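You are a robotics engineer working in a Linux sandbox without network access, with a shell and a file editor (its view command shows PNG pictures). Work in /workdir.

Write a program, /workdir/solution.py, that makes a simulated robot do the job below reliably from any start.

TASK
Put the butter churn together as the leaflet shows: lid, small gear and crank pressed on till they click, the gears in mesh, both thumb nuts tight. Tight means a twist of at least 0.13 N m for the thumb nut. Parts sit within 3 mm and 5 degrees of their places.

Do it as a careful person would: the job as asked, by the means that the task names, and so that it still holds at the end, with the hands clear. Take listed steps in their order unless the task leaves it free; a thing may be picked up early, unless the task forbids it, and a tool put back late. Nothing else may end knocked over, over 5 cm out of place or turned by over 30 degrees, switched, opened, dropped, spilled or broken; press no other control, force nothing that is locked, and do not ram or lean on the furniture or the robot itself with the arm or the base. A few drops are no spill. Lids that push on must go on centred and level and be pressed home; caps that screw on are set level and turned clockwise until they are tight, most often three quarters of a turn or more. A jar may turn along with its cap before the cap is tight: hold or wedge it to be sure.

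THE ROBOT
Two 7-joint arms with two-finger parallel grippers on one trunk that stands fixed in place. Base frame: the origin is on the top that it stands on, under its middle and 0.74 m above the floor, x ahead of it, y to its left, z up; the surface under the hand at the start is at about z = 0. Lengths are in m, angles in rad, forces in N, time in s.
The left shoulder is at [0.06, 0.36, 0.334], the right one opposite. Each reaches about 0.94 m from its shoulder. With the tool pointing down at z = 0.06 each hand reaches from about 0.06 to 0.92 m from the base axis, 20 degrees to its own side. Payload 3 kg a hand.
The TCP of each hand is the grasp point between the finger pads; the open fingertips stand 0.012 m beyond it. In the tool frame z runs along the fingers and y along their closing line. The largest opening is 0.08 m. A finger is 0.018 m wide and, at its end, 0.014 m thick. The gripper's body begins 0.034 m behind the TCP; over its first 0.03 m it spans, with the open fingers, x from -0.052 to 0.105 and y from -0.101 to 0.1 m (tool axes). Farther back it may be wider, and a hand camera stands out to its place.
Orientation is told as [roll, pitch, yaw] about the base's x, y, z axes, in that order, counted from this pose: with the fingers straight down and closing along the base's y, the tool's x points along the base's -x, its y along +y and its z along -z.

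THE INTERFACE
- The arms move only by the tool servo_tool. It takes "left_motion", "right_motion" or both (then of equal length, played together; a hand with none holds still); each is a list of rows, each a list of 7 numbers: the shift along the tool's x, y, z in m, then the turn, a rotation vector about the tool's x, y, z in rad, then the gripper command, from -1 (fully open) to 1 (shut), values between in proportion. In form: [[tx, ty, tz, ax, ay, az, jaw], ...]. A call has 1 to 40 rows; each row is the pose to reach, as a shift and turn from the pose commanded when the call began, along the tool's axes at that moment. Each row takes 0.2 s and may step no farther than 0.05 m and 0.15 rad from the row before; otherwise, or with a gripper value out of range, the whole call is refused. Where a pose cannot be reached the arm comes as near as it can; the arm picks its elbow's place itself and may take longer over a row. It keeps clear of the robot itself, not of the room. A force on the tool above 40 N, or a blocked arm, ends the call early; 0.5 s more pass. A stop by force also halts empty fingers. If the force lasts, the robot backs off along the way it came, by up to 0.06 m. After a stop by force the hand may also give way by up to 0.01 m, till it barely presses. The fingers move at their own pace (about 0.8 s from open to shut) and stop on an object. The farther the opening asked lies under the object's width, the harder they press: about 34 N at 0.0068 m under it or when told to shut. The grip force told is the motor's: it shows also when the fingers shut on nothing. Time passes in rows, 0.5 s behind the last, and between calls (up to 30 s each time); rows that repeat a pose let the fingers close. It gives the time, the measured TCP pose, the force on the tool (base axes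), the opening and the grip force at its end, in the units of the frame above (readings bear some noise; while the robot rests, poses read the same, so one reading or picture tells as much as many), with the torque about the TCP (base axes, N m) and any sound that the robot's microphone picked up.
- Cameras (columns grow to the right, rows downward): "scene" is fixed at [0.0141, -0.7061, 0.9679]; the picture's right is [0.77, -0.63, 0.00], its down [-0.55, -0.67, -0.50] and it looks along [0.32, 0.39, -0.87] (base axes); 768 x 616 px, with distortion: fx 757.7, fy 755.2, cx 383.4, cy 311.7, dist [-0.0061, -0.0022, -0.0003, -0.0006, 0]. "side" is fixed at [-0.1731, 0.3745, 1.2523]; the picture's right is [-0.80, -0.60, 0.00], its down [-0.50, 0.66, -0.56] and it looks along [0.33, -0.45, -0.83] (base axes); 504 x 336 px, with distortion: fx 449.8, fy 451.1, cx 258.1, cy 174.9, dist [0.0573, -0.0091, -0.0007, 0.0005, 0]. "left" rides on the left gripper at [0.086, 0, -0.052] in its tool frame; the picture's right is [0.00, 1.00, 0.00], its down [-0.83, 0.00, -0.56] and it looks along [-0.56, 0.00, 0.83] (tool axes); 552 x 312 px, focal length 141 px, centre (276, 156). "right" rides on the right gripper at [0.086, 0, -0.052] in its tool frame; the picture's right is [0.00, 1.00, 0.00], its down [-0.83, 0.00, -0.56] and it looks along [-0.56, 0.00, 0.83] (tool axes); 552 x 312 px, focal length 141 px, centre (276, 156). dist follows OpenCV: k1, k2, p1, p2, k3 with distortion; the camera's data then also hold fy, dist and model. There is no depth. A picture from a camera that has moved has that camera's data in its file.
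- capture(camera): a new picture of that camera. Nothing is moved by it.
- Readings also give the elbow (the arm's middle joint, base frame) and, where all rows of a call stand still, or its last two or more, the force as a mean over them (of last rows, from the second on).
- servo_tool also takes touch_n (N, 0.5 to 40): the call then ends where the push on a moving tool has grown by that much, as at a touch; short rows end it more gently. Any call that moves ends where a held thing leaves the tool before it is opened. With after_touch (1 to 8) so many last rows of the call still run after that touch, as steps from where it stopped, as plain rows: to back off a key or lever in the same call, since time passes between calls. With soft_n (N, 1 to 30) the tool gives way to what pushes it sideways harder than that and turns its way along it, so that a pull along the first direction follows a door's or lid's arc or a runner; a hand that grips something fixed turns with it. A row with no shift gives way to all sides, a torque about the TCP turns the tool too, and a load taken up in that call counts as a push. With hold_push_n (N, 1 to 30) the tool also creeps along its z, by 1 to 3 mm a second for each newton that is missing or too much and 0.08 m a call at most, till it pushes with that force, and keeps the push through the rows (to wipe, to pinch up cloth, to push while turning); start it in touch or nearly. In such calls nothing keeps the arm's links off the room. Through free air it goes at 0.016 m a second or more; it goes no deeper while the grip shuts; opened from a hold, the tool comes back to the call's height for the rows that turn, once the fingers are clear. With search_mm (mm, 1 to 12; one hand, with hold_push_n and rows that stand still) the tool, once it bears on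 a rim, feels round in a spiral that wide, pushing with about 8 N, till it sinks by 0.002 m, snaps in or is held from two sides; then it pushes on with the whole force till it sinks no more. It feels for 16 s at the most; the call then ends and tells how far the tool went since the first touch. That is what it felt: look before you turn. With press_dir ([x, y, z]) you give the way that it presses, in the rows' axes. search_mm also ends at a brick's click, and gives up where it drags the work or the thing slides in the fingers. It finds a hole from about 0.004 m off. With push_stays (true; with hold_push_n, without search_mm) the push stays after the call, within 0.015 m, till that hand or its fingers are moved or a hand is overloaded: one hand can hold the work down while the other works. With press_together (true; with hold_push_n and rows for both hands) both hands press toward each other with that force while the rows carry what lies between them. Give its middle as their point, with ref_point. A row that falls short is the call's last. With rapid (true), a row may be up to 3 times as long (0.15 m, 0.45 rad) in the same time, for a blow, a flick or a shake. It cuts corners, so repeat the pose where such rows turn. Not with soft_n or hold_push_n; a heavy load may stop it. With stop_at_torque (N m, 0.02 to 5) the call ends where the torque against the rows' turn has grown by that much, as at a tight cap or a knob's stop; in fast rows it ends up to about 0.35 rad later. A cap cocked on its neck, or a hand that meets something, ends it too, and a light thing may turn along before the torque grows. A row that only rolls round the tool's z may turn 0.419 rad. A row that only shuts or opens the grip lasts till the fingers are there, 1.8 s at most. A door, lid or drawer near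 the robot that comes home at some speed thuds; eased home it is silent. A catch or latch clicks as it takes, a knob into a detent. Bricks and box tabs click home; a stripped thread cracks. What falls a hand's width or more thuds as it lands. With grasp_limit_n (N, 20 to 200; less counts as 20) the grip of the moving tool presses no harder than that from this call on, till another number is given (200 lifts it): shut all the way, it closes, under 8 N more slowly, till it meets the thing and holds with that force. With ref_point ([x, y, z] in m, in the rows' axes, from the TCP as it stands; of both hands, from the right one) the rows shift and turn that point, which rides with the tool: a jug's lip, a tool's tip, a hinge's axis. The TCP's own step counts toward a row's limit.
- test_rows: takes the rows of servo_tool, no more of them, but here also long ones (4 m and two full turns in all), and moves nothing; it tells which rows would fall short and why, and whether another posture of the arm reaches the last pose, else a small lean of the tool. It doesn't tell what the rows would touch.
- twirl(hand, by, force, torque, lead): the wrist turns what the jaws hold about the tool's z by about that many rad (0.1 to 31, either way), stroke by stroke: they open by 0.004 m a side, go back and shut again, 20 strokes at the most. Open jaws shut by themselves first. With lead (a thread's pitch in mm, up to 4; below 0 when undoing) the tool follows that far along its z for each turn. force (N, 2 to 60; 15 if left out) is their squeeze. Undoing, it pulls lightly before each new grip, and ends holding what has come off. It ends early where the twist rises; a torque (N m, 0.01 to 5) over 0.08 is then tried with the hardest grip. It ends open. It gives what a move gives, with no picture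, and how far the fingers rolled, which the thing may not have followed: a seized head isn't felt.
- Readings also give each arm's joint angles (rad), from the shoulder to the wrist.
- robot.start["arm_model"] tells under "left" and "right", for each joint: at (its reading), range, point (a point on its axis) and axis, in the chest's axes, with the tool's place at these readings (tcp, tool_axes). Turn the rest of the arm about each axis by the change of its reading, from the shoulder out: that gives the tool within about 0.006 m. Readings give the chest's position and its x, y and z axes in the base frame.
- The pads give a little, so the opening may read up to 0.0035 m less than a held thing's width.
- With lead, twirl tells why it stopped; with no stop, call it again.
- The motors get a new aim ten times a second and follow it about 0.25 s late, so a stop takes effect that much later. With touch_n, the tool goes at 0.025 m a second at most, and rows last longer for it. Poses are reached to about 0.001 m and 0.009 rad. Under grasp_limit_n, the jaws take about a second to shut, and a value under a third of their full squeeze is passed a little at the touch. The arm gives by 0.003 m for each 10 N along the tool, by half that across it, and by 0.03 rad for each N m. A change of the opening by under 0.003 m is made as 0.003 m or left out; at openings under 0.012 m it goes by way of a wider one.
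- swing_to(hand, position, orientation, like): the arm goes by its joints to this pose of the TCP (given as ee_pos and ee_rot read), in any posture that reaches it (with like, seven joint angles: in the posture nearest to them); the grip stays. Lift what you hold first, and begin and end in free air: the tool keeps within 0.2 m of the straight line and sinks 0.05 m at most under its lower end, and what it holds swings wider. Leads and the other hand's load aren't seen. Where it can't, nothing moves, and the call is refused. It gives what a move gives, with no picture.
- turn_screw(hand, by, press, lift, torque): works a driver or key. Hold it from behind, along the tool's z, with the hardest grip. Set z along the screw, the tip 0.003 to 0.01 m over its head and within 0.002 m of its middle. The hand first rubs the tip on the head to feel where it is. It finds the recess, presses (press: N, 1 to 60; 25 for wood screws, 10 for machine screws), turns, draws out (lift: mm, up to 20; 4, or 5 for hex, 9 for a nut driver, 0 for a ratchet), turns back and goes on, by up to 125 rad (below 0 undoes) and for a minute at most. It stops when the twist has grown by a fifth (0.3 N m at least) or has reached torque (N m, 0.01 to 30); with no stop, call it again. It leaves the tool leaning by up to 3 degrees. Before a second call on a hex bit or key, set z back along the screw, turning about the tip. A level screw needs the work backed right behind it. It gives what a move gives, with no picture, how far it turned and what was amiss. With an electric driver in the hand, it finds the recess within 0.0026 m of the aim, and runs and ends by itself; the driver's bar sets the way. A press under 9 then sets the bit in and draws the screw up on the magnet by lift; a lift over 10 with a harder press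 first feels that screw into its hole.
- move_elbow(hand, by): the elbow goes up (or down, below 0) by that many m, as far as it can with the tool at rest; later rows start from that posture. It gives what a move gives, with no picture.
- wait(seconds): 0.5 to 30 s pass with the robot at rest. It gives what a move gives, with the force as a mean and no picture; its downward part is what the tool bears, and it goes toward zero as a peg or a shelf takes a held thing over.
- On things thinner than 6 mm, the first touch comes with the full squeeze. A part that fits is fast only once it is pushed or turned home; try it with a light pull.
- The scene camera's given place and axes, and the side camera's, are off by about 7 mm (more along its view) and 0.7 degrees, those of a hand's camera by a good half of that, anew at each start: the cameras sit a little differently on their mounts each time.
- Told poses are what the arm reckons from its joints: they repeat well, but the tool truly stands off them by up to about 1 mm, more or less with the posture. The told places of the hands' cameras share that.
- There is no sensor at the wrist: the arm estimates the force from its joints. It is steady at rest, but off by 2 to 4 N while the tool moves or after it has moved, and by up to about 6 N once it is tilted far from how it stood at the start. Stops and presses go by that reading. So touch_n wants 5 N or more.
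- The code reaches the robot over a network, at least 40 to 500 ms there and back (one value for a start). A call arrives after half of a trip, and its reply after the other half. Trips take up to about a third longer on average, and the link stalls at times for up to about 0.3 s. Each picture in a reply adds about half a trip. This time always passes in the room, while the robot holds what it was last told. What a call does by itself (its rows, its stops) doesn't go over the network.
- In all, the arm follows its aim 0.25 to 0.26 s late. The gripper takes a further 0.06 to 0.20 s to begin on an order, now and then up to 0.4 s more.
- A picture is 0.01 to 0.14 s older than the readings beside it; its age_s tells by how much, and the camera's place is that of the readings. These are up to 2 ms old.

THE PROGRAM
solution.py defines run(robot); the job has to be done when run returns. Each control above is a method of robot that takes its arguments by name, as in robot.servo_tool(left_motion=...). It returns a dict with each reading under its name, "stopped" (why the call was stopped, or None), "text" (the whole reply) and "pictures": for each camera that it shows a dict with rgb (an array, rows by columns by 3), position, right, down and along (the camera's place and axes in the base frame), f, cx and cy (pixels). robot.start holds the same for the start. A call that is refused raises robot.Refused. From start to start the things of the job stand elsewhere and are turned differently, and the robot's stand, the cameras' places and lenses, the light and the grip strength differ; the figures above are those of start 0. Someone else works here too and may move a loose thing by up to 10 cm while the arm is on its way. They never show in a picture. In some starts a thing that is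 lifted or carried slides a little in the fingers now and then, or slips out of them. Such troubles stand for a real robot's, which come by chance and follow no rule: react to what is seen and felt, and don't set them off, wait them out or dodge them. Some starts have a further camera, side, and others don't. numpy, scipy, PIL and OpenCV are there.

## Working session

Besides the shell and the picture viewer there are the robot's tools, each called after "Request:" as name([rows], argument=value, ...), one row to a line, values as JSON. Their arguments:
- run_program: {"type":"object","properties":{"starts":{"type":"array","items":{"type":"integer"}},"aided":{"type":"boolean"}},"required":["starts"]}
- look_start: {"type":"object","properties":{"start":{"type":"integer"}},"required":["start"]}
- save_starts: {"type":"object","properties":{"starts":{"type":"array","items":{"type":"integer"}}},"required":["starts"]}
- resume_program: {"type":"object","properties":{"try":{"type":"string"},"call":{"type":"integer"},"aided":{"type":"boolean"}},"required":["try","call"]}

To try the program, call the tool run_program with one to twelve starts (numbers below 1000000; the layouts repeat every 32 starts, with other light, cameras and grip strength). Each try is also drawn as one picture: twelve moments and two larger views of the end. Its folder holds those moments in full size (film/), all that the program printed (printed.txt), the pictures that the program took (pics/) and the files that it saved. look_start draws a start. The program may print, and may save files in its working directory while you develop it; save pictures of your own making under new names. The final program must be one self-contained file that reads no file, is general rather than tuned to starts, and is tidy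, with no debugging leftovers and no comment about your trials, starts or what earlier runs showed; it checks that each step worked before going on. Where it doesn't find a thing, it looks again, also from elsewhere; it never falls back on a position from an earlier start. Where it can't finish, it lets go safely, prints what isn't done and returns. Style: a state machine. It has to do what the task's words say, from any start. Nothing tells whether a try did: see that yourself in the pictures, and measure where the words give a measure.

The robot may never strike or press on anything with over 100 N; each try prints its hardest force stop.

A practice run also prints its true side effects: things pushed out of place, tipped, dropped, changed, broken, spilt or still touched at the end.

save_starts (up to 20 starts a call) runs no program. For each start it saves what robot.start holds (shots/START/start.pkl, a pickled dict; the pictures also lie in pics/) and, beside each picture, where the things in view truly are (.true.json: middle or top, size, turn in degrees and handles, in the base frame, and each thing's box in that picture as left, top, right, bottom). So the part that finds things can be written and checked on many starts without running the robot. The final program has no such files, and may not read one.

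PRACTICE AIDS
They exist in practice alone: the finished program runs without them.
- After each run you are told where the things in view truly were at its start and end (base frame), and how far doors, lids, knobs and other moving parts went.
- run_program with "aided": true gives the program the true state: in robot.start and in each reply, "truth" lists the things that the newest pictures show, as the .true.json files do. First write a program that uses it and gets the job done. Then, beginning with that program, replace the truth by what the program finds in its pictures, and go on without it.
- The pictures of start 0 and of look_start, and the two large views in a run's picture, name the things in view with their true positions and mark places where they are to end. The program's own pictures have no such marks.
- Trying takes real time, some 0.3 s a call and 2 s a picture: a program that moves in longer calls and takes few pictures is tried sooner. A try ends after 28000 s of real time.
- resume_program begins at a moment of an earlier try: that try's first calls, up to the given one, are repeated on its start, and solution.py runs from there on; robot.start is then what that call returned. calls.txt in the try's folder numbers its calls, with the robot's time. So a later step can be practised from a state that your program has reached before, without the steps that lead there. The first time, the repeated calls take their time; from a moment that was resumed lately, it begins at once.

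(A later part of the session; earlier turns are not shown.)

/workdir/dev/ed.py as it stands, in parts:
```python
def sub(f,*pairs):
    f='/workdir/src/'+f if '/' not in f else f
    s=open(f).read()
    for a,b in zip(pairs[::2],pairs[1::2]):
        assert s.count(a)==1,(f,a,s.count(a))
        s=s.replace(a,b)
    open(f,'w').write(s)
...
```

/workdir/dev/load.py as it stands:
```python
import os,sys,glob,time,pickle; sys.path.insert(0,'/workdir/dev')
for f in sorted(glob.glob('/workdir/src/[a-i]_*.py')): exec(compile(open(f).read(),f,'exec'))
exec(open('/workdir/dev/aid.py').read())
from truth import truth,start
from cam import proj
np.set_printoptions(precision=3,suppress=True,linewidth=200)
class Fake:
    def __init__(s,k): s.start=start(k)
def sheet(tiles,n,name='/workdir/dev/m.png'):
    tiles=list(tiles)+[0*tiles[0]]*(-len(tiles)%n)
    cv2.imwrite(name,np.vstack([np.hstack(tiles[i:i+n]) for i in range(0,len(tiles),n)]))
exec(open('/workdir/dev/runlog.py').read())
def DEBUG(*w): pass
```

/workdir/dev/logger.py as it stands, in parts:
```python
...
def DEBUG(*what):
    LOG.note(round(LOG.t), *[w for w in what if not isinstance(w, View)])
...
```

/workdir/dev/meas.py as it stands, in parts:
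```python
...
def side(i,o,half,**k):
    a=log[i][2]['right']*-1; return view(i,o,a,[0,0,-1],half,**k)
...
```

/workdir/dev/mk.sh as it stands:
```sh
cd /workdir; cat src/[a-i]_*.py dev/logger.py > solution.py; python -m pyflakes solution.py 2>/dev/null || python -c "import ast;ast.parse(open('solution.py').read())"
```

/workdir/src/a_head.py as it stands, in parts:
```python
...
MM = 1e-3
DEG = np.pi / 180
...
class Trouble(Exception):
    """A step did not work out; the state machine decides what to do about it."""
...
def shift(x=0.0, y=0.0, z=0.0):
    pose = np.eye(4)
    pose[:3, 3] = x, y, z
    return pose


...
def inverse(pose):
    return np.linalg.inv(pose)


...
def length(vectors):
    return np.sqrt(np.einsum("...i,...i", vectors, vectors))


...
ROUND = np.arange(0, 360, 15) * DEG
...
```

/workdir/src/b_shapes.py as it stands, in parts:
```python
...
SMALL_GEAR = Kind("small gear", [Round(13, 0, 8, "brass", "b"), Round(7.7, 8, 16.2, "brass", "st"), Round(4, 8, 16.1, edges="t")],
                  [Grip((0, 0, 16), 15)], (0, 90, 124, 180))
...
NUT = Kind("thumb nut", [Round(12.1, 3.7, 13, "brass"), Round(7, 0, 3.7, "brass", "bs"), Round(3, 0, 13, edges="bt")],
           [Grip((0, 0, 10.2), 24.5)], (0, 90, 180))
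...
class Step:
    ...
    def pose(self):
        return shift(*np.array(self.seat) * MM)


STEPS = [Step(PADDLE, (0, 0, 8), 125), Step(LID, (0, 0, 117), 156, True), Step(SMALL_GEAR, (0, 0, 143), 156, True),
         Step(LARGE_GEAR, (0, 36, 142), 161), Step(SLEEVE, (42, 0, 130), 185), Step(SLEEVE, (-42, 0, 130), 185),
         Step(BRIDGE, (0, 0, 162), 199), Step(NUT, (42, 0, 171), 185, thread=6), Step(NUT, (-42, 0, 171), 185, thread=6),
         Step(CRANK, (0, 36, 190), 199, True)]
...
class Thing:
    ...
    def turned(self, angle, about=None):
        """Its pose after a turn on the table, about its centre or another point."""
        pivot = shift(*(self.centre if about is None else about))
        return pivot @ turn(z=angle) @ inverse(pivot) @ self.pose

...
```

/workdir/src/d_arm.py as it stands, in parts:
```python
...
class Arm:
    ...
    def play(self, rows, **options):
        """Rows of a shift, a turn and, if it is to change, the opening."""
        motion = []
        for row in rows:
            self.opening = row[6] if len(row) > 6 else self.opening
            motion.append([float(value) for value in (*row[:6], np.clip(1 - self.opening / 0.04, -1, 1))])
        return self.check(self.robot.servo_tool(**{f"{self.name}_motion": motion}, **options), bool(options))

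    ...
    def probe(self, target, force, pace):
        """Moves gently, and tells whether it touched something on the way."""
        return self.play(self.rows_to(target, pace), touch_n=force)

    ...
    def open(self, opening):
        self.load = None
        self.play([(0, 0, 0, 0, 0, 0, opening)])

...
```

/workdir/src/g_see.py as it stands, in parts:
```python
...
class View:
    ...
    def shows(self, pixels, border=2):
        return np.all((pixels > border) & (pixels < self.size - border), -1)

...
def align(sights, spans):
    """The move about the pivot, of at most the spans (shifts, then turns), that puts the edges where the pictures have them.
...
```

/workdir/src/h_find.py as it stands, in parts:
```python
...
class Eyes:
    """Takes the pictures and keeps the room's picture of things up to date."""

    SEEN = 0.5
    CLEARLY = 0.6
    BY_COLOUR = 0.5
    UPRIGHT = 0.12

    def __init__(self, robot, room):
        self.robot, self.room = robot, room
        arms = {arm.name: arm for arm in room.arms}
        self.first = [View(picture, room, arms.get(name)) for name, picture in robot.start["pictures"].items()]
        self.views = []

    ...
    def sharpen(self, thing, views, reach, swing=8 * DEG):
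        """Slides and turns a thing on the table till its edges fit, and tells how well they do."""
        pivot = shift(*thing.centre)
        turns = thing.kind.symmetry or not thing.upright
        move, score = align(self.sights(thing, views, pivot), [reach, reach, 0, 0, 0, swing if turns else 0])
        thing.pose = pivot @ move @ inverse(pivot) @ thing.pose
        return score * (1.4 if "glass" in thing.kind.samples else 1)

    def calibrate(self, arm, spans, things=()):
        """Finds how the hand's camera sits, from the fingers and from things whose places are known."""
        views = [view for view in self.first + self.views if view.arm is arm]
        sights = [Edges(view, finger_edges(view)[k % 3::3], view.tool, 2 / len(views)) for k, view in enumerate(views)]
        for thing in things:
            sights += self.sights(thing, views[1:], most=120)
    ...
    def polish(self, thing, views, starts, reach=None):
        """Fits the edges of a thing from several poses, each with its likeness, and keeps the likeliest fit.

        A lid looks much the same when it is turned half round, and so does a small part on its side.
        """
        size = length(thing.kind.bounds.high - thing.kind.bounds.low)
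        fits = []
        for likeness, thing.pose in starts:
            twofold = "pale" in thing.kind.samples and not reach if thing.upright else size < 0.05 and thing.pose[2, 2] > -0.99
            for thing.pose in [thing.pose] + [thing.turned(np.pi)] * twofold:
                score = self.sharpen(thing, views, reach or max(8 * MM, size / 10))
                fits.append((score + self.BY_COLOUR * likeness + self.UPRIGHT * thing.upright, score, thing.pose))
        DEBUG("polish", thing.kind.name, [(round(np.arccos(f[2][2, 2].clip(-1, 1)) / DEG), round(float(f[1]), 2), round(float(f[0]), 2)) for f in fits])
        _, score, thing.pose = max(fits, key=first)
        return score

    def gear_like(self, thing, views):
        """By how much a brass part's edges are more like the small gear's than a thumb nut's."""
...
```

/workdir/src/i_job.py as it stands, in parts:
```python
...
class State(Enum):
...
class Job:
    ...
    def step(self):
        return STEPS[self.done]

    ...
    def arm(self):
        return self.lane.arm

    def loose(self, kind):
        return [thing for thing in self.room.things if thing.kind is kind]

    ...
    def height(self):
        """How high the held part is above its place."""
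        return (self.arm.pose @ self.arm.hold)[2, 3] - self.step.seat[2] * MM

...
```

```bash
cd /workdir && cat src/i_job.py dev/logger.py dev/sim.py
```

```text
# ---------------------------------------------------------------- the job

class State(Enum):
    START = auto()
    SURVEY = auto()
    PLAN = auto()
    PICK = auto()
    STAGE = auto()
    AIM = auto()
    SEAT = auto()
    PRESS = auto()
    TIGHTEN = auto()
    CHECK = auto()
    REGRIP = auto()
    RECOVER = auto()
    FINISH = auto()
    END = auto()


class Job:
    """The state machine. Each state is the method of its name, which returns the next state."""

    MOST_TROUBLES = 12
    MOST_STATES = 400
    TIGHT = 0.17
    HOLD_DOWN = 19
    PITCH = 1 * MM / (2 * np.pi)

    def __init__(self, robot):
        self.room = Room([Arm(robot, name) for name in ("left", "right")])
        self.eyes = Eyes(robot, self.room)
        self.planner = Planner(self.room)
        self.done = self.troubles = 0
        self.choice = self.lane = self.berth = self.part = None
        self.turned = 0.0

    def run(self):
        state = State.START
        for count in range(self.MOST_STATES):
            DEBUG("state", state.name, self.done)
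            try:
                state = getattr(self, state.name.lower())()
            except Blocked as trouble:
                DEBUG("blocked", str(trouble))
                self.troubles += 0.2
                retry = {State.PICK: State.PLAN, State.AIM: State.AIM, State.STAGE: State.STAGE, State.FINISH: State.END}
                state = retry.get(state, State.RECOVER) if self.troubles < self.MOST_TROUBLES else State.END
            except Trouble as trouble:
                print(f"{state.name.lower()}: {trouble}")
                self.troubles += 1
                state = State.END if state is State.FINISH else State.RECOVER
            if state is State.END:
                break
        left = [step.kind.name for step in STEPS[self.done:]]
        print("Not done: " + ", ".join(left) if left else "The butter churn is put together.")

    @property
    def step(self):
        return STEPS[self.done]

    @property
    def arm(self):
        return self.lane.arm

    def loose(self, kind):
        return [thing for thing in self.room.things if thing.kind is kind]

    def reach(self, lane):
        """Goes to the top of a lane. One that could not be reached is not chosen again."""
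        self.room.barred.append(lane)
        self.room.travel(lane.arm, lane.posture)
        self.lane = lane
        lane.arm.move(lane.top)
        self.room.barred.pop()

    def rise(self):
        """Goes straight up to the height of the lane's top."""
        self.arm.move(shift(z=max(self.lane.top[2, 3] - self.arm.pose[2, 3], 0)) @ self.arm.pose)

    def seat_for(self, pose):
        """The step's place on the churn; a part that may be turned any way stays turned as it is."""
        seat = self.room.churn.pose @ self.step.pose()
        return seat if self.step.kind is BRIDGE else shift(*seat[:3, 3]) @ turn(z=heading(pose))

    def goal(self, rise=0.0):
        """The tool's pose with the held part that high above its place."""
        return shift(z=rise) @ self.seat_for(self.arm.pose @ self.arm.hold) @ inverse(self.arm.hold)

    def height(self):
        """How high the held part is above its place."""
        return (self.arm.pose @ self.arm.hold)[2, 3] - self.step.seat[2] * MM

    def let_go(self):
        self.part = Thing(self.arm.load.kind, self.arm.pose @ self.arm.hold)
        self.arm.relax()
        self.arm.open(self.arm.grip.width * MM + SPARE)

    def take(self, thing, grip, pose):
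        """Comes down to a thing and shuts the fingers, which draw it to their middle."""
        arm = self.arm
        arm.settle(shift(z=0.025) @ pose)
        if arm.probe(pose, 9, 4 * MM) and arm.miss(pose) > 2.5 * MM:
            raise Trouble(f"the fingers met something beside the {thing.kind.name}")
        arm.shut()
        hold = inverse(arm.pose) @ thing.pose
        arm.hold, arm.grip = shift(y=-apply(hold, np.array(grip.point) * MM)[1]) @ hold, grip
        DEBUG("take", round(arm.gap / MM, 1), (arm.hold[:3, 3] / MM).round(1))
        if abs(arm.gap - grip.width * MM) > 3 * MM:
            raise Trouble(f"the fingers did not close on the {thing.kind.name}")
        arm.load = thing

    # ------------------------------------------------------------ states

    def start(self):
        room = self.room
        room.table = find_table(self.eyes.first, room.arms)
        for arm in room.arms:
            if arm.pose[2, 3] < 0.33:
                arm.move(shift(z=0.34 - arm.pose[2, 3]) @ arm.pose)
            arm.parked = arm.posture
        for arm in room.arms[::-1]:
            room.park(arm, room.table.pose[:3, 3])
        return State.SURVEY

    def survey(self):
        churn, wanted = churn_after(self.done), [step.kind for step in STEPS[self.done:]]
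        order = [PADDLE, LID, churn, LARGE_GEAR, BRIDGE, CRANK, SLEEVE, NUT, SMALL_GEAR]
        missing = self.eyes.survey([LEAFLET] + sorted(wanted + [churn], key=order.index))
        DEBUG("mounts", [arm.mount for arm in self.room.arms])
        DEBUG("survey", [kind.name for kind in missing], [(t.kind.name, t.pose) for t in self.room.things])
        if LEAFLET in missing or churn in missing:
            raise Trouble("the jar or the leaflet was not found")
        self.room.churn = self.loose(churn)[0]
        self.room.churn.margin = 2 * MM
        return State.PLAN

    def plan(self):
        if self.done == len(STEPS):
            return State.FINISH
        if not self.loose(self.step.kind):
            raise Trouble(f"the {self.step.kind.name} was not found")
        self.choice = self.planner.choose(self.step, self.loose(self.step.kind))
        self.berth, self.turned = None, 0.0
        self.choice.lane.arm.sounds = ""
        return State.PICK

    def pick(self):
        thing, grip, lane = self.choice.thing, self.choice.grip, self.choice.lane
        lane.arm.open(grip.width * MM + SPARE)
        self.reach(lane)
        planned = thing.pose
        if not self.eyes.review(self.arm, thing):
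            return State.PLAN
        self.arm.move(shift(z=HOVER) @ follow(lane.pose, grip, planned, thing.pose))
        view = self.eyes.look(self.arm)
        if self.eyes.locate(thing, view) > 8 * MM:
            self.rise()
            return State.PLAN
        if thing.kind in (NUT, SMALL_GEAR):
            DEBUG("gearlike", thing.kind.name, round(self.eyes.gear_like(thing, [view]), 2))
        self.take(thing, grip, follow(lane.pose, grip, planned, thing.pose))
        self.choice.lane.pose = self.arm.pose
        self.room.things.remove(thing)
        self.rise()
        return State.AIM if self.choice.direct else State.STAGE

    def stage(self):
        """Stands the held part up where it can be taken for its step."""
        arm = self.arm
        self.eyes.measure_hold(arm, self.eyes.look(arm))
        lane = self.planner.staging(arm, self.step, arm.grip, arm.hold)
        if lane is None:
            raise Trouble(f"there is no place to stand the {self.step.kind.name}")
        self.reach(lane)
        if not self.eyes.review(arm, None):
            return State.STAGE
        self.set_down(lane.pose)
        thing = self.part
        thing.pose = shift(*thing.centre[:2]) @ turn(z=heading(thing.pose)) @ shift(*-thing.kind.middle[:2])
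        self.room.things.append(thing)
        self.rise()
        return State.PLAN

    def set_down(self, pose):
        self.arm.move(shift(z=0.025) @ pose)
        if not self.arm.probe(shift(z=-0.012) @ pose, 6, 2 * MM):
            raise Trouble("the table was not felt under the part")
        self.let_go()

    def aim(self):
        """Brings the held part over its place, by looking at both in the same picture."""
        arm, step, churn = self.arm, self.step, self.room.churn
        lane = self.planner.fitting(arm, step, arm.grip, arm.hold)
        if lane is None:
            return State.STAGE
        self.reach(lane)
        self.berth = lane
        if not self.eyes.review(arm, churn):
            return State.AIM
        rise = (step.entry - step.seat[2]) * MM + LOOK_RISE
        for _ in range(3):
            arm.settle(self.goal(rise))
            view = self.eyes.look(arm)
            self.eyes.measure_hold(arm, view)
            if self.eyes.locate(churn, view) > 8 * MM:
                self.rise()
                return State.AIM
            DEBUG("aim", ((self.goal(rise) - arm.pose)[:3, 3] / MM).round(1))
            if arm.miss(self.goal(rise)) < 1.5 * MM:
                arm.settle(self.goal(rise - 0.01))
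                return State.SEAT
        raise Trouble(f"the {step.kind.name} does not stay put in the fingers")

    def seat(self):
        """Lowers the part. Where it catches on the way, the hand feels round for the hole, or rocks it into mesh."""
        arm, step = self.arm, self.step
        rock = [(0, 0, 0, 0, 0, angle) for angle in 0.05 * np.r_[1:4, 4:-4:-1, -4:1]]
        for attempt in range(4):
            touched = arm.probe(shift(z=-self.height() - 5 * MM) @ arm.pose, 10, 2.5 * MM)
            DEBUG("seat", step.kind.name, touched, round(self.height() / MM, 1), round(arm.push))
            if self.height() < (step.thread + 3.5) * MM:
                return State.PRESS if step.clicks else State.TIGHTEN if step.thread else State.CHECK
            if step.kind is LARGE_GEAR and self.height() < 12 * MM:
                arm.play(rock, hold_push_n=6)
            else:
                arm.play([np.zeros(6)] * 3, hold_push_n=6, search_mm=4)
            arm.relax()
        raise Trouble(f"the {step.kind.name} does not go on")

    def press(self):
        arm = self.arm
        for force in (28, 35, 39):
            if "snap" not in arm.sounds:
                arm.relax()
                arm.probe(shift(z=-0.02) @ arm.pose, force, MM)
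                DEBUG("press", round(self.height() / MM, 1), round(arm.push), arm.sounds)
        if "snap" not in arm.sounds:
            raise Trouble(f"the {self.step.kind.name} did not click")
        return State.CHECK

    def tighten(self):
        """Turns the nut stroke by stroke: quickly while it runs free, then in small steps till it takes a firm twist."""
        arm, sweep = self.arm, min(self.lane.sweep, 4.9)
        thread = self.step.thread * MM / self.PITCH
        self.let_go()
        start = pointing(*self.part.pose[:2, 3], arm.pose[2, 3] + self.PITCH * min(self.turned, thread), heading(arm.pose @ DOWN))
        home, idle, resisted = arm.posture[6], [], False
        while self.turned < 2 * thread:
            arm.roll(home - arm.posture[6])
            idle.append(arm.twist)
            arm.settle(shift(z=-self.PITCH * min(self.turned, thread)) @ start)
            idle.append(arm.twist)
            free = 0.9 * thread - self.turned
            if resisted or free < 0.3:
                idle += [arm.feel() for _ in range(8)]
                tight, resisted = self.firm_stroke(sweep if free < 0.3 else min(sweep, 1.5), np.mean(idle)), False
            else:
                tight, resisted = False, self.quick_stroke(min(sweep, free))
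            self.turned += abs(arm.posture[6] - home)
            DEBUG("stroke", round(self.turned, 1), resisted, round(arm.twist, 2), round(arm.push), round(arm.gap / MM, 1))
            if abs(arm.gap - arm.grip.width * MM) > 3 * MM:
                raise Trouble("the thumb nut is not between the fingers")
            arm.relax()
            arm.open(arm.grip.width * MM + SPARE)
            if tight:
                return State.CHECK
        raise Trouble("the thumb nut does not get tight")

    def quick_stroke(self, angle):
        """Shuts the fingers and rolls the hand; tells whether something resisted."""
        rolls = np.linspace(0, angle, int(angle / 0.3) + 2)
        return self.arm.play([(0, 0, 0, 0, 0, 0, 0.0)] + [(0, 0, 4 * MM, 0, 0, roll) for roll in rolls], stop_at_torque=0.22)

    def firm_stroke(self, angle, idle):
        """Rolls the hand ever more slowly as the twist grows, pressing the jar to the table; tells whether the nut is tight."""
        arm, twists = self.arm, [0.0]
        arm.play([(0, 0, 0, 0, 0, 0, 0.0), (0, 0, 7 * MM, 0, 0, 0)])
        lowest = arm.pose[2, 3] - 2.5 * MM
        while angle > 0.1:
            roll = min(np.interp(np.mean(twists[-2:]), (0.06, 0.16), (0.2, 0.03)), angle)
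            deeper = 0.5 * arm.GIVE * (self.HOLD_DOWN - arm.push) * (arm.pose[2, 3] > lowest)
            arm.play([(0, 0, deeper, 0, 0, roll)])
            twists.append(arm.twist - idle)
            angle -= roll
            if len(twists) > 8 and np.mean(twists[-8:]) > self.TIGHT:
                break
        DEBUG("firm", round(idle, 2), np.round(twists, 2), round(arm.push), round((arm.pose[2, 3] - lowest) / MM, 1))
        return len(twists) > 8 and np.mean(twists[-8:]) > self.TIGHT

    def inspect(self):
        """Looks at the churn from above the part's place, and tells how high the part sits there.

        The lid gives the churn its heading, and the twist on a nut may have turned it.
        """
        step, churn = self.step, self.room.churn
        view = self.eyes.look(self.arm)
        if step.kind is LID:
            churn.pose = shift(*churn.pose[:3, 3]) @ turn(z=heading(self.part.pose))
        turns = np.array([0, -12, -24] if step.thread else [0]) * DEG
        starts = [(0.0, churn.turned(angle, self.part.centre)) for angle in turns]
        before, churn.kind = churn.kind, churn_after(self.done + 1)
        self.eyes.polish(churn, [view], starts, 6 * MM)
        churn.kind = before
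        self.part.pose = self.seat_for(self.part.pose)
        height = self.eyes.height_of(self.part, view)
        if height is None:
            raise Trouble(f"the {step.kind.name} does not show in its place")
        return height

    def check(self):
        """Lets go, and looks whether the part sits in its place."""
        if self.arm.load:
            self.let_go()
        self.arm.move(shift(z=0.04) @ self.arm.pose)
        if self.inspect() > 2.8 * MM:
            raise Trouble(f"the {self.step.kind.name} sits too high")
        self.rise()
        self.done, self.berth = self.done + 1, None
        self.room.churn.kind = churn_after(self.done)
        return State.PLAN

    def regrip(self):
        """Takes hold again of a part that may have stayed on the churn."""
        arm, berth, self.berth = self.berth.arm, self.berth, None
        arm.open(arm.grip.width * MM + SPARE)
        self.reach(berth)
        self.part = Thing(self.step.kind, berth.pose @ arm.hold)
        arm.move(self.goal(0.06))
        height = max(self.inspect(), 0.0)
        self.part.pose = shift(z=height) @ self.part.pose
        self.berth = berth
        self.take(self.part, arm.grip, self.goal(height))
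        return State.SEAT

    def recover(self):
        """Frees the hand: a part that is nearly home stays there, any other goes back to where it was taken."""
        if self.lane:
            arm = self.arm
            if arm.gap < 3 * MM:
                arm.load = None
            if arm.load and not (self.berth and self.height() < 8 * MM):
                arm.grip, self.berth = replace(arm.grip, width=arm.gap / MM), None
                self.rise()
                self.reach(self.choice.lane)
                self.set_down(self.choice.lane.pose)
            arm.open(arm.gap + SPARE)
            self.rise()
        return State.FINISH if self.troubles >= self.MOST_TROUBLES else State.REGRIP if self.berth else State.SURVEY

    def finish(self):
        for arm in self.room.arms:
            self.room.swing(arm, arm.parked)
        return State.END


def run(robot):
    Job(robot).run()


# ---- development only
import pickle as _pk, time as _tm, traceback as _tb
class _Log:
    def __init__(s, robot):
        s.r = robot; s.start = robot.start; s.Refused = robot.Refused; s.n = 0; s.t = 0; s.truth = robot.start.get("truth")
        s.f = open("log.pkl", "wb"); s.put("start", {}, robot.start)
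    def put(s, name, kw, r):
        r = dict(r); s.t = r.get("t", s.t); s.truth = r.get("truth") or s.truth
        r["pictures"] = {k: {**p, "rgb": cv2.imencode(".png", p["rgb"])[1]} for k, p in r.get("pictures", {}).items()}
        _pk.dump((s.n, name, kw, r), s.f); s.f.flush()
    def note(s, *what):
        _pk.dump((s.n, "note", {}, what), s.f); s.f.flush()
    def __getattr__(s, name):
        def call(**kw):
            r = getattr(s.r, name)(**kw); s.n += 1; s.put(name, kw, r); return r
        return call
def DEBUG(*what):
    LOG.note(round(LOG.t), *[w for w in what if not isinstance(w, View)])
Job.MOST_TROUBLES = 3
_run = run
def run(robot):
    global LOG
    LOG = _Log(robot); t0 = _tm.time(); c0 = _tm.process_time()
    try: _run(LOG)
    except Exception: print("CRASH", [(f.name, f.lineno) for f in _tb.extract_tb(__import__("sys").exc_info()[2])][-3:], _tb.format_exc().splitlines()[-1][:200])
    print(f"[calls {LOG.n} sim {LOG.t:.0f} real {_tm.time()-t0:.0f} cpu {_tm.process_time()-c0:.0f}]")
exec(open('/workdir/dev/load.py').read())
import show
RGB={'pale':(200,190,185),'steel':(170,170,175),'wood':(205,155,105),'brass':(190,135,35),'red':(165,25,30),'green':(60,90,65),'black':(22,24,28),None:(150,140,120)}
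class Sim:
    class Refused(Exception): pass
    def __init__(s,k,events=()):
        s.start=dict(start(k)); s.A={n:Arm(s,n) for n in ('left','right')}; s.T=[true_thing(t) for t in truth(k)]; s.t=0; s.n=0; s.events=dict(events); s.lifts=0
        cx,cy,yaw,hx,hy=pickle.load(open('/workdir/dev/tables.pkl','rb'))[k]; s.table=Thing(Shape(Block((-hx/MM,hx/MM),(-hy/MM,hy/MM),(-30,0))),shift(cx,cy)@turn(z=yaw))
        s.seat={n:inverse(a.pose)@View(s.start['pictures'][n],Room(list(s.A.values())),a).told for n,a in s.A.items()}; s.held={n:None for n in s.A}; s.on=[]; s.prog={}; s.jar=[t for t in s.T if t.kind is JAR][0]; s.heard=''; s.tw=0; s.warned=set()
        for a in s.A.values(): a.pose=a.chain.tool(a.posture)[0]
    def reply(s,stopped=None):
        s.n+=1; r={'stopped':stopped,'text':s.heard,'t':s.t}; s.heard=''
        for n,a in s.A.items(): r.update({n+'_ee_pos':a.pose[:3,3],n+'_ee_rot':Rotation.from_matrix((a.pose@DOWN)[:3,:3]).as_euler('xyz'),n+'_joint angles':a.posture,n+'_finger_gap':a.gap,n+'_wrist_force':[0,0,0],n+'_moment':[0,0,s.tw]})
        s.tw=0; return r
    def put(s,n,q):
        a=s.A[n]; a.posture=q; a.pose=a.chain.tool(q)[0]; h=s.held[n]
        if h: h[0].pose=a.pose@h[1]
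        c,r=a.chain.spheres(q,hand_spheres(a.gap))
        for t in s.T:
            d=(t.kind.distance(t.pose,c[0],0.1)-r).min()
            if not(h and h[0] is t) and d<-0.003 and t not in s.warned: s.warned.add(t); print(f' [HIT {t.kind.name} {d*1e3:.0f} c{s.n}]',end='')
    def swing_to(s,hand,like,**k):
        a=s.A[hand]; s.t+=0.7+np.abs(like-a.posture).max()/0.7
        for q in np.linspace(a.posture,like,8): s.put(hand,q)
        h=s.held[hand]
        if h and s.events.get(s.lifts):
            ev=s.events.pop(s.lifts); print(f' [{ev[0]} {h[0].kind.name}]',end='')
            if ev[0]=='drop':
                h[0].pose=shift(*h[2][:2,3]+(0.015,0.01))@turn(z=1.0)@h[0].kind.rests[min(ev[1],len(h[0].kind.rests)-1)]; s.held[hand]=None; a.gap=0
            if ev[0]=='slide': s.held[hand]=(h[0],shift(ev[1],0,ev[2])@h[1],h[2]); s.put(hand,a.posture)
        return s.reply()
    def support(s,th):
        p=th.pose[:3,3]; d=length(p[:2]-s.jar.pose[:2,3])
        if d>0.06 and th.kind is not CRANK or d>0.045: return p[2]-min((apply(th.pose,v)[:,2].min() for v in th.kind.samples.values()))+0.002 if not th.upright else 0,None
        st=STEPS[len([t for t in s.on if t is not th])]; lid=[t for t in s.T if t.kind is LID][0]; base=shift(*s.jar.pose[:3,3])@turn(z=heading(lid.pose))
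        e=length((base@st.pose())[:2,3]-p[:2])
        return ((st.seat[2]+st.thread*(1-min(s.prog.get(th,0),38)/38))*MM,st) if e<0.002 else (st.entry*MM,None)
    def servo_tool(s,touch_n=None,stop_at_torque=None,**k):
        n='left' if 'left_motion' in k else 'right'; a=s.A[n]; P=a.pose; last=np.zeros(6); rows=k[n+'_motion']; s.t+=0.7
        assert 1<=len(rows)<=40
        for row in map(np.array,rows):
            d=row[:6]-last; last=row[:6]; s.t+=0.2
            assert length(d[:3])<=0.05 and length(d[3:])<=(0.419 if length(d[:5])<1e-9 else 0.15),d
            T=P@shift(*row[:3])@turn(*row[3:6]); h=s.held[n]; stop=None; want=(1-row[6])*0.04
            if h and want>a.gap:
                z,st=s.support(h[0]); s.held[n]=None
                if st: s.on+=[h[0]]*(h[0] not in s.on)
                else: h[0].pose=shift(*h[0].pose[:2,3])@turn(z=heading(h[0].pose))@(np.eye(4) if h[0].pose[2,2]>0.85 else h[0].kind.rests[1])
                h=None
            if not h:
                a.gap=want
                for t in s.T:
                    for g in getattr(t.kind,'grips',()):
                        off=apply(inverse(a.pose)@t.pose,np.array(g.point)*MM)-(0,0,PAD_MIDDLE)
                        if want<g.width*MM and length(off)<0.009 and (g.across is None or abs((a.pose[:3,1]@t.pose[:3,:3])@g.across)>0.9):
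                            a.gap=g.width*MM; s.held[n]=(t,shift(y=-off[1])@inverse(a.pose)@t.pose,t.pose); s.lifts+=t not in s.on
            elif T[2,3]<a.pose[2,3]+1e-4:
                z,st=s.support(h[0]); foot=(T@h[1])[2,3]
                if foot<z:
                    T=shift(z=z-foot)@T; stop='touch' if touch_n else None
                    if st and st.clicks and (touch_n or 0)>20: s.heard='heard: snap'
                if st and st.thread and d[5]>0:
                    s.prog[h[0]]=s.prog.get(h[0],0)+d[5]
                    if s.prog[h[0]]>38: s.tw=0.25; stop='torque' if stop_at_torque else None
            q,ok=a.chain.solve(T[None],a.posture)
            if ok[0] and abs(q[0,6]-a.posture[6])<1: s.put(n,q[0])
            if stop: return s.reply(stop)
        return s.reply()
    def capture(s,camera):
        a=s.A[camera]; C=a.pose@s.seat[camera]; p=dict(s.start['pictures'][camera]); o=C[:3,3]; s.t+=0.3
        p.update(position=o,right=C[:3,0],down=C[:3,1],along=C[:3,2])
        px=grid(np.arange(312)+.5,np.arange(552)+.5)[:,::-1]; rays=unit(np.c_[(px-(p['cx'],p['cy']))/p['f'],np.ones(len(px))]@C[:3,:3].T)
        im=np.where(np.isfinite(s.table.kind.hit(s.table.pose,o,rays))[:,None],(110,135,160),(150,100,60)).astype(float); best=np.full(len(px),np.inf); glass=[]
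        for th in s.T:
            oo=apply(inverse(th.pose),o); rr=rays@th.pose[:3,:3]; e,l=_slab(oo,rr,th.kind.bounds.low,th.kind.bounds.high); idx=np.flatnonzero(e.max(1)<=l.min(1))
            for j,so in enumerate(th.kind.solids):
                d=so.hit(oo,rr[idx])-(1e-5 if so.colour is None else 0)
                if so.colour=='glass': glass.append((idx,d)); continue
                k=d<best[idx]; top=(oo+rr[idx[k]]*d[k,None])[:,2]>so.high[2]-1e-4; best[idx[k]]=d[k]
                im[idx[k]]=np.where(top,1,0.7 if th.kind is not LEAFLET else 1)[:,None]*(1-0.08*(j%3))*RGB[so.colour]*(0.3 if so.colour is None else 1)
        for idx,d in glass: im[idx[d<best[idx]]]*=(0.9,0.955,0.9)
        p['rgb']=np.uint8(np.clip(cv2.GaussianBlur(im.reshape(312,552,3),(0,0),0.6),0,255)); s.n+=1; s.last=p['rgb']
        return {'pictures':{camera:p}}
Eyes.calibrate=lambda *a,**k:None
if __name__=='__main__':
  for k in map(int,sys.argv[1].split(',')):
    rb=Sim(k,eval(sys.argv[2]) if len(sys.argv)>2 else ()); t0=time.time(); print(k,end=': ')
    def DEBUG(*w):
        if os.environ.get('V') and (w[0] in os.environ['V'].split(',') or os.environ['V']=='1'): print(' '.join(show.fmt(x) for x in w if not isinstance(x,View)),end='; ',flush=True)
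    try: run(rb)
    finally: cv2.imwrite('/workdir/dev/m.png',rb.last[...,::-1])
    print(f'   calls {rb.n} sim {rb.t:.0f} cpu {time.time()-t0:.0f}',flush=True)
```

```bash
cd /workdir && cat dev/t21.py dev/t24.py dev/ds.py dev/load.py dev/ed.py; sed -n 1,40p dev/t20.py; cat dev/show.py
```

```text
exec(open('/workdir/dev/t20.py').read().split("if __name__=='__main__':\n  for")[0])
# re-finding the churn after a move, in AIM views
for path in sys.argv[1:]:
    R=online(path); E=R.eyes; room=R.room; sv=[v for v in R.views if v.state=='SURVEY'][:10]; room.table=find_table(E.first+sv,R.arms); out=''; seen=set()
    for v in R.views:
        if v.state!='AIM' or v.done in seen: continue
        c=true_churn(v,v.done); seen.add(v.done); k=STEPS[v.done].kind
        t=min([t for t in v.things if t.kind is k],key=lambda t:length(t.pose[:2,3]-v.tool[:2,3])); v.load=[t]; v.bodies=v.bodies+[t]
        a=rng.uniform(0,6.3); w=Thing(c.kind,shift(0.07*np.cos(a),0.07*np.sin(a))@c.turned(0.3)); room.things=[w]+[o for o in v.things if o.pose[2,3]<0.005 and o.kind is not JAR]
        f=E.search(w,[v]).best(w.centre); lk=E.search(w,[v]).likeness(c.pose,np.eye(4)[None])[0][0]
        try: E.locate(w,v); e=w.way_from(c.pose)/MM
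        except Trouble: e=-1
        out+=f' {v.done}:{e:.0f}({lk:.2f},{f[0][0] if f else 0:.2f})'; v.__dict__.pop('slopes',None); v.evidences={}
    print(path[-2:],out,flush=True)
exec(open('/workdir/dev/t20.py').read().split("if __name__=='__main__':\n  for")[0])
tiles=[]; rows=[]
for path in sys.argv[1:]:
    R=online(path); E=R.eyes; room=R.room
    for v in R.views:
        if v.done>1 or v.state!='AIM': continue
        k=STEPS[v.done].kind; t=min([t for t in v.things if t.kind is k],key=lambda t:length(t.pose[:2,3]-v.tool[:2,3])); room.things=[]; v.load=[t]; c=true_churn(v,v.done)
        for j in range(7):
            u=jig(c) if j==0 else Thing(c.kind,shift(*rng.uniform(.02,.1)*OUTWARDS[rng.integers(24)])@c.pose)
            s=E.sharpen(u,[v],8*MM); e=E.sights(u,[v])[0]
            sh=e.sharpness(np.zeros((1,6)))[0] if len(e.points) else np.zeros(1)
            rows.append((j>0,v.done,s,len(e.points),np.median(sh),np.clip(sh,0,0.8).mean(),(sh>0.3).mean()))
            if (j==0 and s<0.95 or j>0 and s>0.85) and len(tiles)<12:
                im=overlay(v,[u],u.centre,100,2); cv2.putText(im,f'{j>0} {s:.2f}',(5,20),0,0.7,(0,255,255),2); tiles.append(im)
        v.__dict__.pop('slopes',None)
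a=np.array(rows); np.set_printoptions(precision=2)
print(a[a[:,0]==0][:,1:].T); w=a[a[:,0]==1]; print(w[np.argsort(-w[:,2])[:14],1:].T); sheet(tiles,4)
exec(open('/workdir/dev/load.py').read())
import show
def dataset(path):
    """Replay with calibrated mounts; each view has .state, .done and .things (true)."""
    R=Replay(path); notes=[(e[0],e[3]) for e in R.log if e[1]=='note']
    ms=[w for n,w in notes if w[1]=='mounts']
    if not ms:
        job=Job(Tape(path)); job.start(); job.survey(); ms=[(0,0,[a.mount for a in job.room.arms])]
    for a,m in zip(R.arms,ms[0][2]): a.mount=m
    for v in R.views:
        v.state,v.done=[w[2:4] for n,w in notes if w[1]=='state' and n<v.n][-1]; v.things=[true_thing(t) for t in v.truth or []]; v.load=[]
    return R
def overlay(v,things,centre,half=60,z=5):
    c=np.clip(v.project(centre),half,v.size-half).astype(int)-half
    im=cv2.resize(v.rgb[c[1]:c[1]+2*half,c[0]:c[0]+2*half,::-1],None,fx=z,fy=z,interpolation=cv2.INTER_CUBIC)
    for t in things:
        for p in (v.project(outline(v,t,[o for o in things if o is not t])[:,:3])-c)*z: cv2.circle(im,(int(p[0]),int(p[1])),1,(255,0,255),-1)
    return im
def why(room,arm,q,opening=None):
    c,r=arm.chain.spheres(q,hand_spheres(opening) if opening else arm.carried()); c=c[0]; other=room.other(arm); out=[]
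    for k,(n,o) in enumerate(room.walls()): d=o-c@n-r; out.append((d.min(),f'wall{k}',d.argmin()))
    d=c[:,2]-r-room.floor; d[:13]=9; out.append((d.min(),'floor',d.argmin()))
    for th,name in [(t,t.kind.name) for t in room.things]+list(zip(room.fixtures,('mast','pedL','pedR')))+[(other.body(other.parked,0.08) if opening else other.body(other.posture,other.gap),'other')]:
        d=th.kind.distance(th.pose,c)-r-th.margin
        if th.pose is arm.chain.foot: d[:13]=9
        out.append((d.min(),name,d.argmin()))
    return [(float(round(a*1e3,1)),b,int(c)) for a,b,c in sorted(out)[:3]]
import os,sys,glob,time,pickle; sys.path.insert(0,'/workdir/dev')
for f in sorted(glob.glob('/workdir/src/[a-i]_*.py')): exec(compile(open(f).read(),f,'exec'))
exec(open('/workdir/dev/aid.py').read())
from truth import truth,start
from cam import proj
np.set_printoptions(precision=3,suppress=True,linewidth=200)
class Fake:
    def __init__(s,k): s.start=start(k)
def sheet(tiles,n,name='/workdir/dev/m.png'):
    tiles=list(tiles)+[0*tiles[0]]*(-len(tiles)%n)
    cv2.imwrite(name,np.vstack([np.hstack(tiles[i:i+n]) for i in range(0,len(tiles),n)]))
exec(open('/workdir/dev/runlog.py').read())
def DEBUG(*w): pass
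def sub(f,*pairs):
    f='/workdir/src/'+f if '/' not in f else f
    s=open(f).read()
    for a,b in zip(pairs[::2],pairs[1::2]):
        assert s.count(a)==1,(f,a,s.count(a))
        s=s.replace(a,b)
    open(f,'w').write(s)
def between(f,a,b,new):
    f='/workdir/src/'+f; s=open(f).read(); i=s.index(a); j=s.index(b,i) if b else len(s); open(f,'w').write(s[:i]+new+s[j:])
exec(open('/workdir/dev/prof.py').read().split("if __name__=='__main__':\n  for")[0])
from collections import defaultdict
S=defaultdict(list); rng=np.random.default_rng(0)
def jig(t,s=2*MM): return Thing(t.kind,shift(*rng.uniform(-s,s,2))@t.pose)
def true_churn(v,done):
    j=[t for t in v.things if t.kind is (LID if done>1 else JAR)]
    return Thing(churn_after(done),shift(*j[0].pose[:2,3])@turn(z=heading(j[0].pose))) if j else None
def online(path):
    R=dataset(path)
    for a,m in zip(R.arms,pickle.load(open(path+'/online.pkl','rb'))): a.mount=m
    return R
if __name__=='__main__':
  for path in sys.argv[1:]:
    R=online(path); E=R.eyes; room=R.room
    for v in R.views:
        if v.done>9 or v.state not in('PICK','AIM','CHECK'): continue
        step=STEPS[v.done]; k=step.kind; tool=lambda d:(v.tool[:3,:3].T@d/MM)
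        cand=[t for t in v.things if t.kind is k]
        if not cand: continue
        t=min(cand,key=lambda t:length(t.pose[:2,3]-v.tool[:2,3])); room.things=[]
        if v.state=='PICK' and v.tool[2,3]<t.kind.grips[0].point[2]*MM+0.08 and t.upright:
            u=jig(t); s=E.sharpen(u,[v],8*MM); S['pick',k.name].append(np.r_[tool(u.pose[:3,3]-t.pose[:3,3])[:2],s])
        c=true_churn(v,v.done)
        if v.state=='AIM' and c and t.pose[2,3]<step.entry*MM+0.025 and t.pose[2,3]>0.1:
            u=jig(t,MM); v.load=[u]; pivot=v.tool@shift(z=PAD_MIDDLE); sights=[Edges(v,outline(v,u),pivot)]
            m,s=align(sights,[6*MM,1.5*MM,0,0,0,5*DEG*bool(k.symmetry)]); m2,s2=align(sights,[6*MM,1.5*MM,8*MM,0,15*DEG,5*DEG*bool(k.symmetry)])
            p,p2=(pivot@x@inverse(pivot)@u.pose for x in(m,m2)); u.pose=p
            w=jig(c); sc=E.sharpen(w,[v],8*MM); at=step.pose()
            eh=tool(p[:3,3]-t.pose[:3,3]); ec=tool((w.pose@at-c.pose@at)[:3,3])
            S['aim',k.name].append(np.r_[eh[:2],s,ec[:2],sc,(eh-ec)[:2],tool(p2[:3,3]-t.pose[:3,3])[[0,2]],s2-s])
        if v.state=='CHECK' and c:
            w=jig(c); room.things=[w]; sc=E.sharpen(w,[v],6*MM); part=Thing(k,shift(*(w.pose@step.pose())[:3,3])@turn(z=heading(t.pose)))
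            m,s=align(E.sights(part,[v],part.pose),[MM,MM,0.02,0,0,8*DEG*bool(k.symmetry)])
            S['check',k.name].append(np.r_[tool((w.pose-c.pose)[:3,3])[:2],sc,(m[2,3]+part.pose[2,3]-t.pose[2,3])/MM,s])
        v.__dict__.pop('slopes',None)
  np.set_printoptions(precision=1,floatmode='fixed')
  for key in sorted(S): a=np.array(S[key]); print(*key,len(a),a.mean(0),'sd',a.std(0))
import sys,pickle,numpy as np
np.set_printoptions(precision=1,suppress=True,linewidth=200)
def entries(path):
    with open(path+'/log.pkl','rb') as f:
        while True:
            try: yield pickle.load(f)
            except Exception: return
def fmt(w):
    if isinstance(w,np.ndarray) and w.shape==(4,4): return str((w[:3,3]*1e3).round(1))
    if isinstance(w,list) and w and isinstance(w[0],(tuple,np.ndarray)): return ''
    if isinstance(w,np.ndarray): return np.array2string(w,precision=2)
    return str(w).replace('np.float64','').replace('np.float32','')
if __name__=='__main__':
    path=sys.argv[1]; keys=sys.argv[2].split(',') if len(sys.argv)>2 and sys.argv[2] else None; lo=int(sys.argv[3]) if len(sys.argv)>3 else 0; hi=int(sys.argv[4]) if len(sys.argv)>4 else 1e9
    line=''
    for n,name,kw,r in entries(path):
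        if not lo<=n<=hi: continue
        if name=='note':
            if r[1]=='state':
                if r[2] in('PLAN','RECOVER','SURVEY'): print(line); line=''
                line+=f' <{r[2]}{r[3] if r[2]=="PLAN" else ""} c{n} t{r[0]}>'
            elif keys is None or r[1] in keys: line+=' '+' '.join(map(fmt,r[1:]))+';'
        elif keys and 'calls' in keys and name!='capture':
            s='left' if 'left_motion' in kw or kw.get('hand')=='left' else 'right'
            line+=f"\n  {n} {name[:5]} {s[0]} {len(kw.get(s+'_motion',[]))} { {k:v for k,v in kw.items() if k not in ('left_motion','right_motion','hand','position','orientation','like')} } p={np.array(r[s+'_ee_pos'])*1e3} r={np.degrees(r[s+'_ee_rot'])} F={np.array(r[s+'_wrist_force'])} Mz={r[s+'_moment'][2]:.2f} g={r[s+'_finger_gap']*1e3:.1f} {(r['stopped'] or '')[:50]}"
    print(line)
```

```bash
cd /workdir && cat > /tmp/e1.py <<'EOF'
exec(open('/workdir/dev/ed.py').read())
sub('h_find.py',
"""    SEEN = 0.5
    CLEARLY = 0.6
""","""    SEEN = 0.62
    CLEARLY = 0.7
""",
'''        """Slides and turns a thing on the table till its edges fit, and tells how well they do."""
        pivot = shift(*thing.centre)
        turns = thing.kind.symmetry or not thing.upright
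        move, score = align(self.sights(thing, views, pivot), [reach, reach, 0, 0, 0, swing if turns else 0])
        thing.pose = pivot @ move @ inverse(pivot) @ thing.pose
        return score * (1.4 if "glass" in thing.kind.samples else 1)
''','''        """Slides and turns a thing on the table till its edges fit, and tells how well they do.

        The edges of glass are faint, so they count for more, provided that much of them shows.
        """
        pivot = shift(*thing.centre)
        turns = thing.kind.symmetry or not thing.upright
        sights = self.sights(thing, views, pivot)
        move, score = align(sights, [reach, reach, 0, 0, 0, swing if turns else 0])
        thing.pose = pivot @ move @ inverse(pivot) @ thing.pose
        shown = max(len(edges.points) for edges in sights) * len(views) / 200
        return score * (1.4 * min(shown, 1) if "glass" in thing.kind.samples else 1)
''',
'''        A lid looks much the same when it is turned half round, and so does a small part on its side.
        """
        size = length(thing.kind.bounds.high - thing.kind.bounds.low)
        fits = []
        for likeness, thing.pose in starts:
            twofold = "pale" in thing.kind.samples and not reach if thing.upright else size < 0.05 and thing.pose[2, 2] > -0.99
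            for thing.pose in [thing.pose] + [thing.turned(np.pi)] * twofold:
                score = self.sharpen(thing, views, reach or max(8 * MM, size / 10))
                fits.append((score + self.BY_COLOUR * likeness + self.UPRIGHT * thing.upright, score, thing.pose))
''','''        Colours tell little about how a lid is turned, or which way round a small part lies on its side.
        """
        size = length(thing.kind.bounds.high - thing.kind.bounds.low)
        fits = []
        for likeness, thing.pose in starts:
            lid = thing.upright and "pale" in thing.kind.samples and not reach
            turns = ROUND if lid else [0, np.pi] if size < 0.05 and abs(thing.pose[2, 2]) < 0.99 else [0]
            self.sharpen(thing, views, reach or max(8 * MM, size / 10))
            for thing.pose in [thing.turned(angle) for angle in turns]:
                score = self.sharpen(thing, views, 3 * MM if lid else 8 * MM)
                fits.append((score + self.BY_COLOUR * likeness + self.UPRIGHT * thing.upright, score, thing.pose))
''',
'''[(round(np.arccos(f[2][2, 2].clip(-1, 1)) / DEG), round(float(f[1]), 2), round(float(f[0]), 2)) for f in fits])''',
'''str([(round(np.arccos(f[2][2, 2].clip(-1, 1)) / DEG), round(float(f[1]), 2), round(float(f[0]), 2)) for f in sorted(fits, key=first)[::-1][:4]]))''')
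sub('i_job.py',
'''                retry = {State.PICK: State.PLAN, State.AIM: State.AIM, State.STAGE: State.STAGE, State.FINISH: State.END}
                state = retry.get(state, State.RECOVER) if self.troubles < self.MOST_TROUBLES else State.END
            except Trouble as trouble:
                print(f"{state.name.lower()}: {trouble}")
                self.troubles += 1
                state = State.END if state is State.FINISH else State.RECOVER
            if state is State.END:
                break
''','''                retry = {State.PICK: State.PLAN, State.AIM: State.AIM, State.STAGE: State.STAGE}
                state = retry.get(state, State.RECOVER) if self.troubles < self.MOST_TROUBLES else State.RECOVER
            except Trouble as trouble:
                print(f"{state.name.lower()}: {trouble}")
                self.troubles += 1
                state = State.RECOVER
            if state is State.END or self.troubles > self.MOST_TROUBLES + 3:
                break
''',
'''        if thing.kind in (NUT, SMALL_GEAR):
            DEBUG("gearlike", thing.kind.name, round(self.eyes.gear_like(thing, [view]), 2))
''','''        if thing.kind in (NUT, SMALL_GEAR):  # DEBUG
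            DEBUG("gearlike", thing.kind.name, round(self.eyes.gear_like(thing, [view]), 2))
        if thing.kind is SMALL_GEAR and self.loose(NUT) and self.eyes.gear_like(thing, [view]) < -0.08:
            max(self.loose(NUT), key=lambda nut: self.eyes.gear_like(nut, self.eyes.views)).kind = SMALL_GEAR
            thing.kind = NUT
            raise Trouble("what was taken for the small gear is a thumb nut")
''',
'''        for attempt in range(4):
            touched = arm.probe(shift(z=-self.height() - 5 * MM) @ arm.pose, 10, 2.5 * MM)
            DEBUG("seat", step.kind.name, touched, round(self.height() / MM, 1), round(arm.push))
''','''        for width in (4, 4, 6, 8, None):
            arm.probe(shift(z=-self.height() - 7 * MM) @ arm.pose, 10, 2.5 * MM)
            DEBUG("seat", step.kind.name, round(self.height() / MM, 1), round(arm.push))
            if self.height() < -5 * MM:
                self.berth = None
                raise Trouble(f"the churn is not under the {step.kind.name}")
''',
'''            else:
                arm.play([np.zeros(6)] * 3, hold_push_n=6, search_mm=4)
''','''            elif width:
                arm.play([np.zeros(6)] * 3, hold_push_n=6, search_mm=width)
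''',
'''        self.eyes.polish(churn, [view], starts, 6 * MM)
        churn.kind = before
''','''        score = self.eyes.polish(churn, [view], starts, 6 * MM)
        churn.kind = before
''',
'''        if height is None:
''','''        if height is None or score < Eyes.SEEN:
''',
'''        return State.FINISH if self.troubles >= self.MOST_TROUBLES else State.REGRIP if self.berth else State.SURVEY
''','''        if self.troubles >= self.MOST_TROUBLES or self.done == len(STEPS):
            return State.FINISH
        return State.REGRIP if self.berth else State.SURVEY
''')
EOF
python /tmp/e1.py && bash dev/mk.sh; export OMP_NUM_THREADS=1; time timeout 500 python dev/t21.py runs/022_start35 runs/022_start40 runs/022_start51
```

```text
35  0:-1(0.10,0.00) 1:-1(0.22,0.00) 2:1(0.78,0.78) 3:3(0.58,0.66) 4:1(0.62,0.65) 5:2(0.68,0.66) 6:2(0.47,0.51) 7:1(0.35,0.42) 8:0(0.39,0.42) 9:0(0.45,0.45)
40  0:-1(0.21,0.00) 1:-1(0.16,0.00) 2:2(0.67,0.69) 3:0(0.70,0.68) 4:1(0.60,0.59) 5:2(0.44,0.51) 6:1(0.46,0.45) 7:1(0.33,0.38) 8:1(0.38,0.38) 9:-1(0.17,0.00)
51  0:-1(0.01,0.00) 1:-1(0.14,0.00) 2:1(0.64,0.66) 3:2(0.57,0.60) 4:1(0.66,0.66) 5:1(0.62,0.63) 6:1(0.47,0.52) 7:1(0.32,0.40) 8:2(0.29,0.38) 9:-1(0.17,0.00)
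real	0m43.639s
user	0m42.291s
sys	0m1.765s
```

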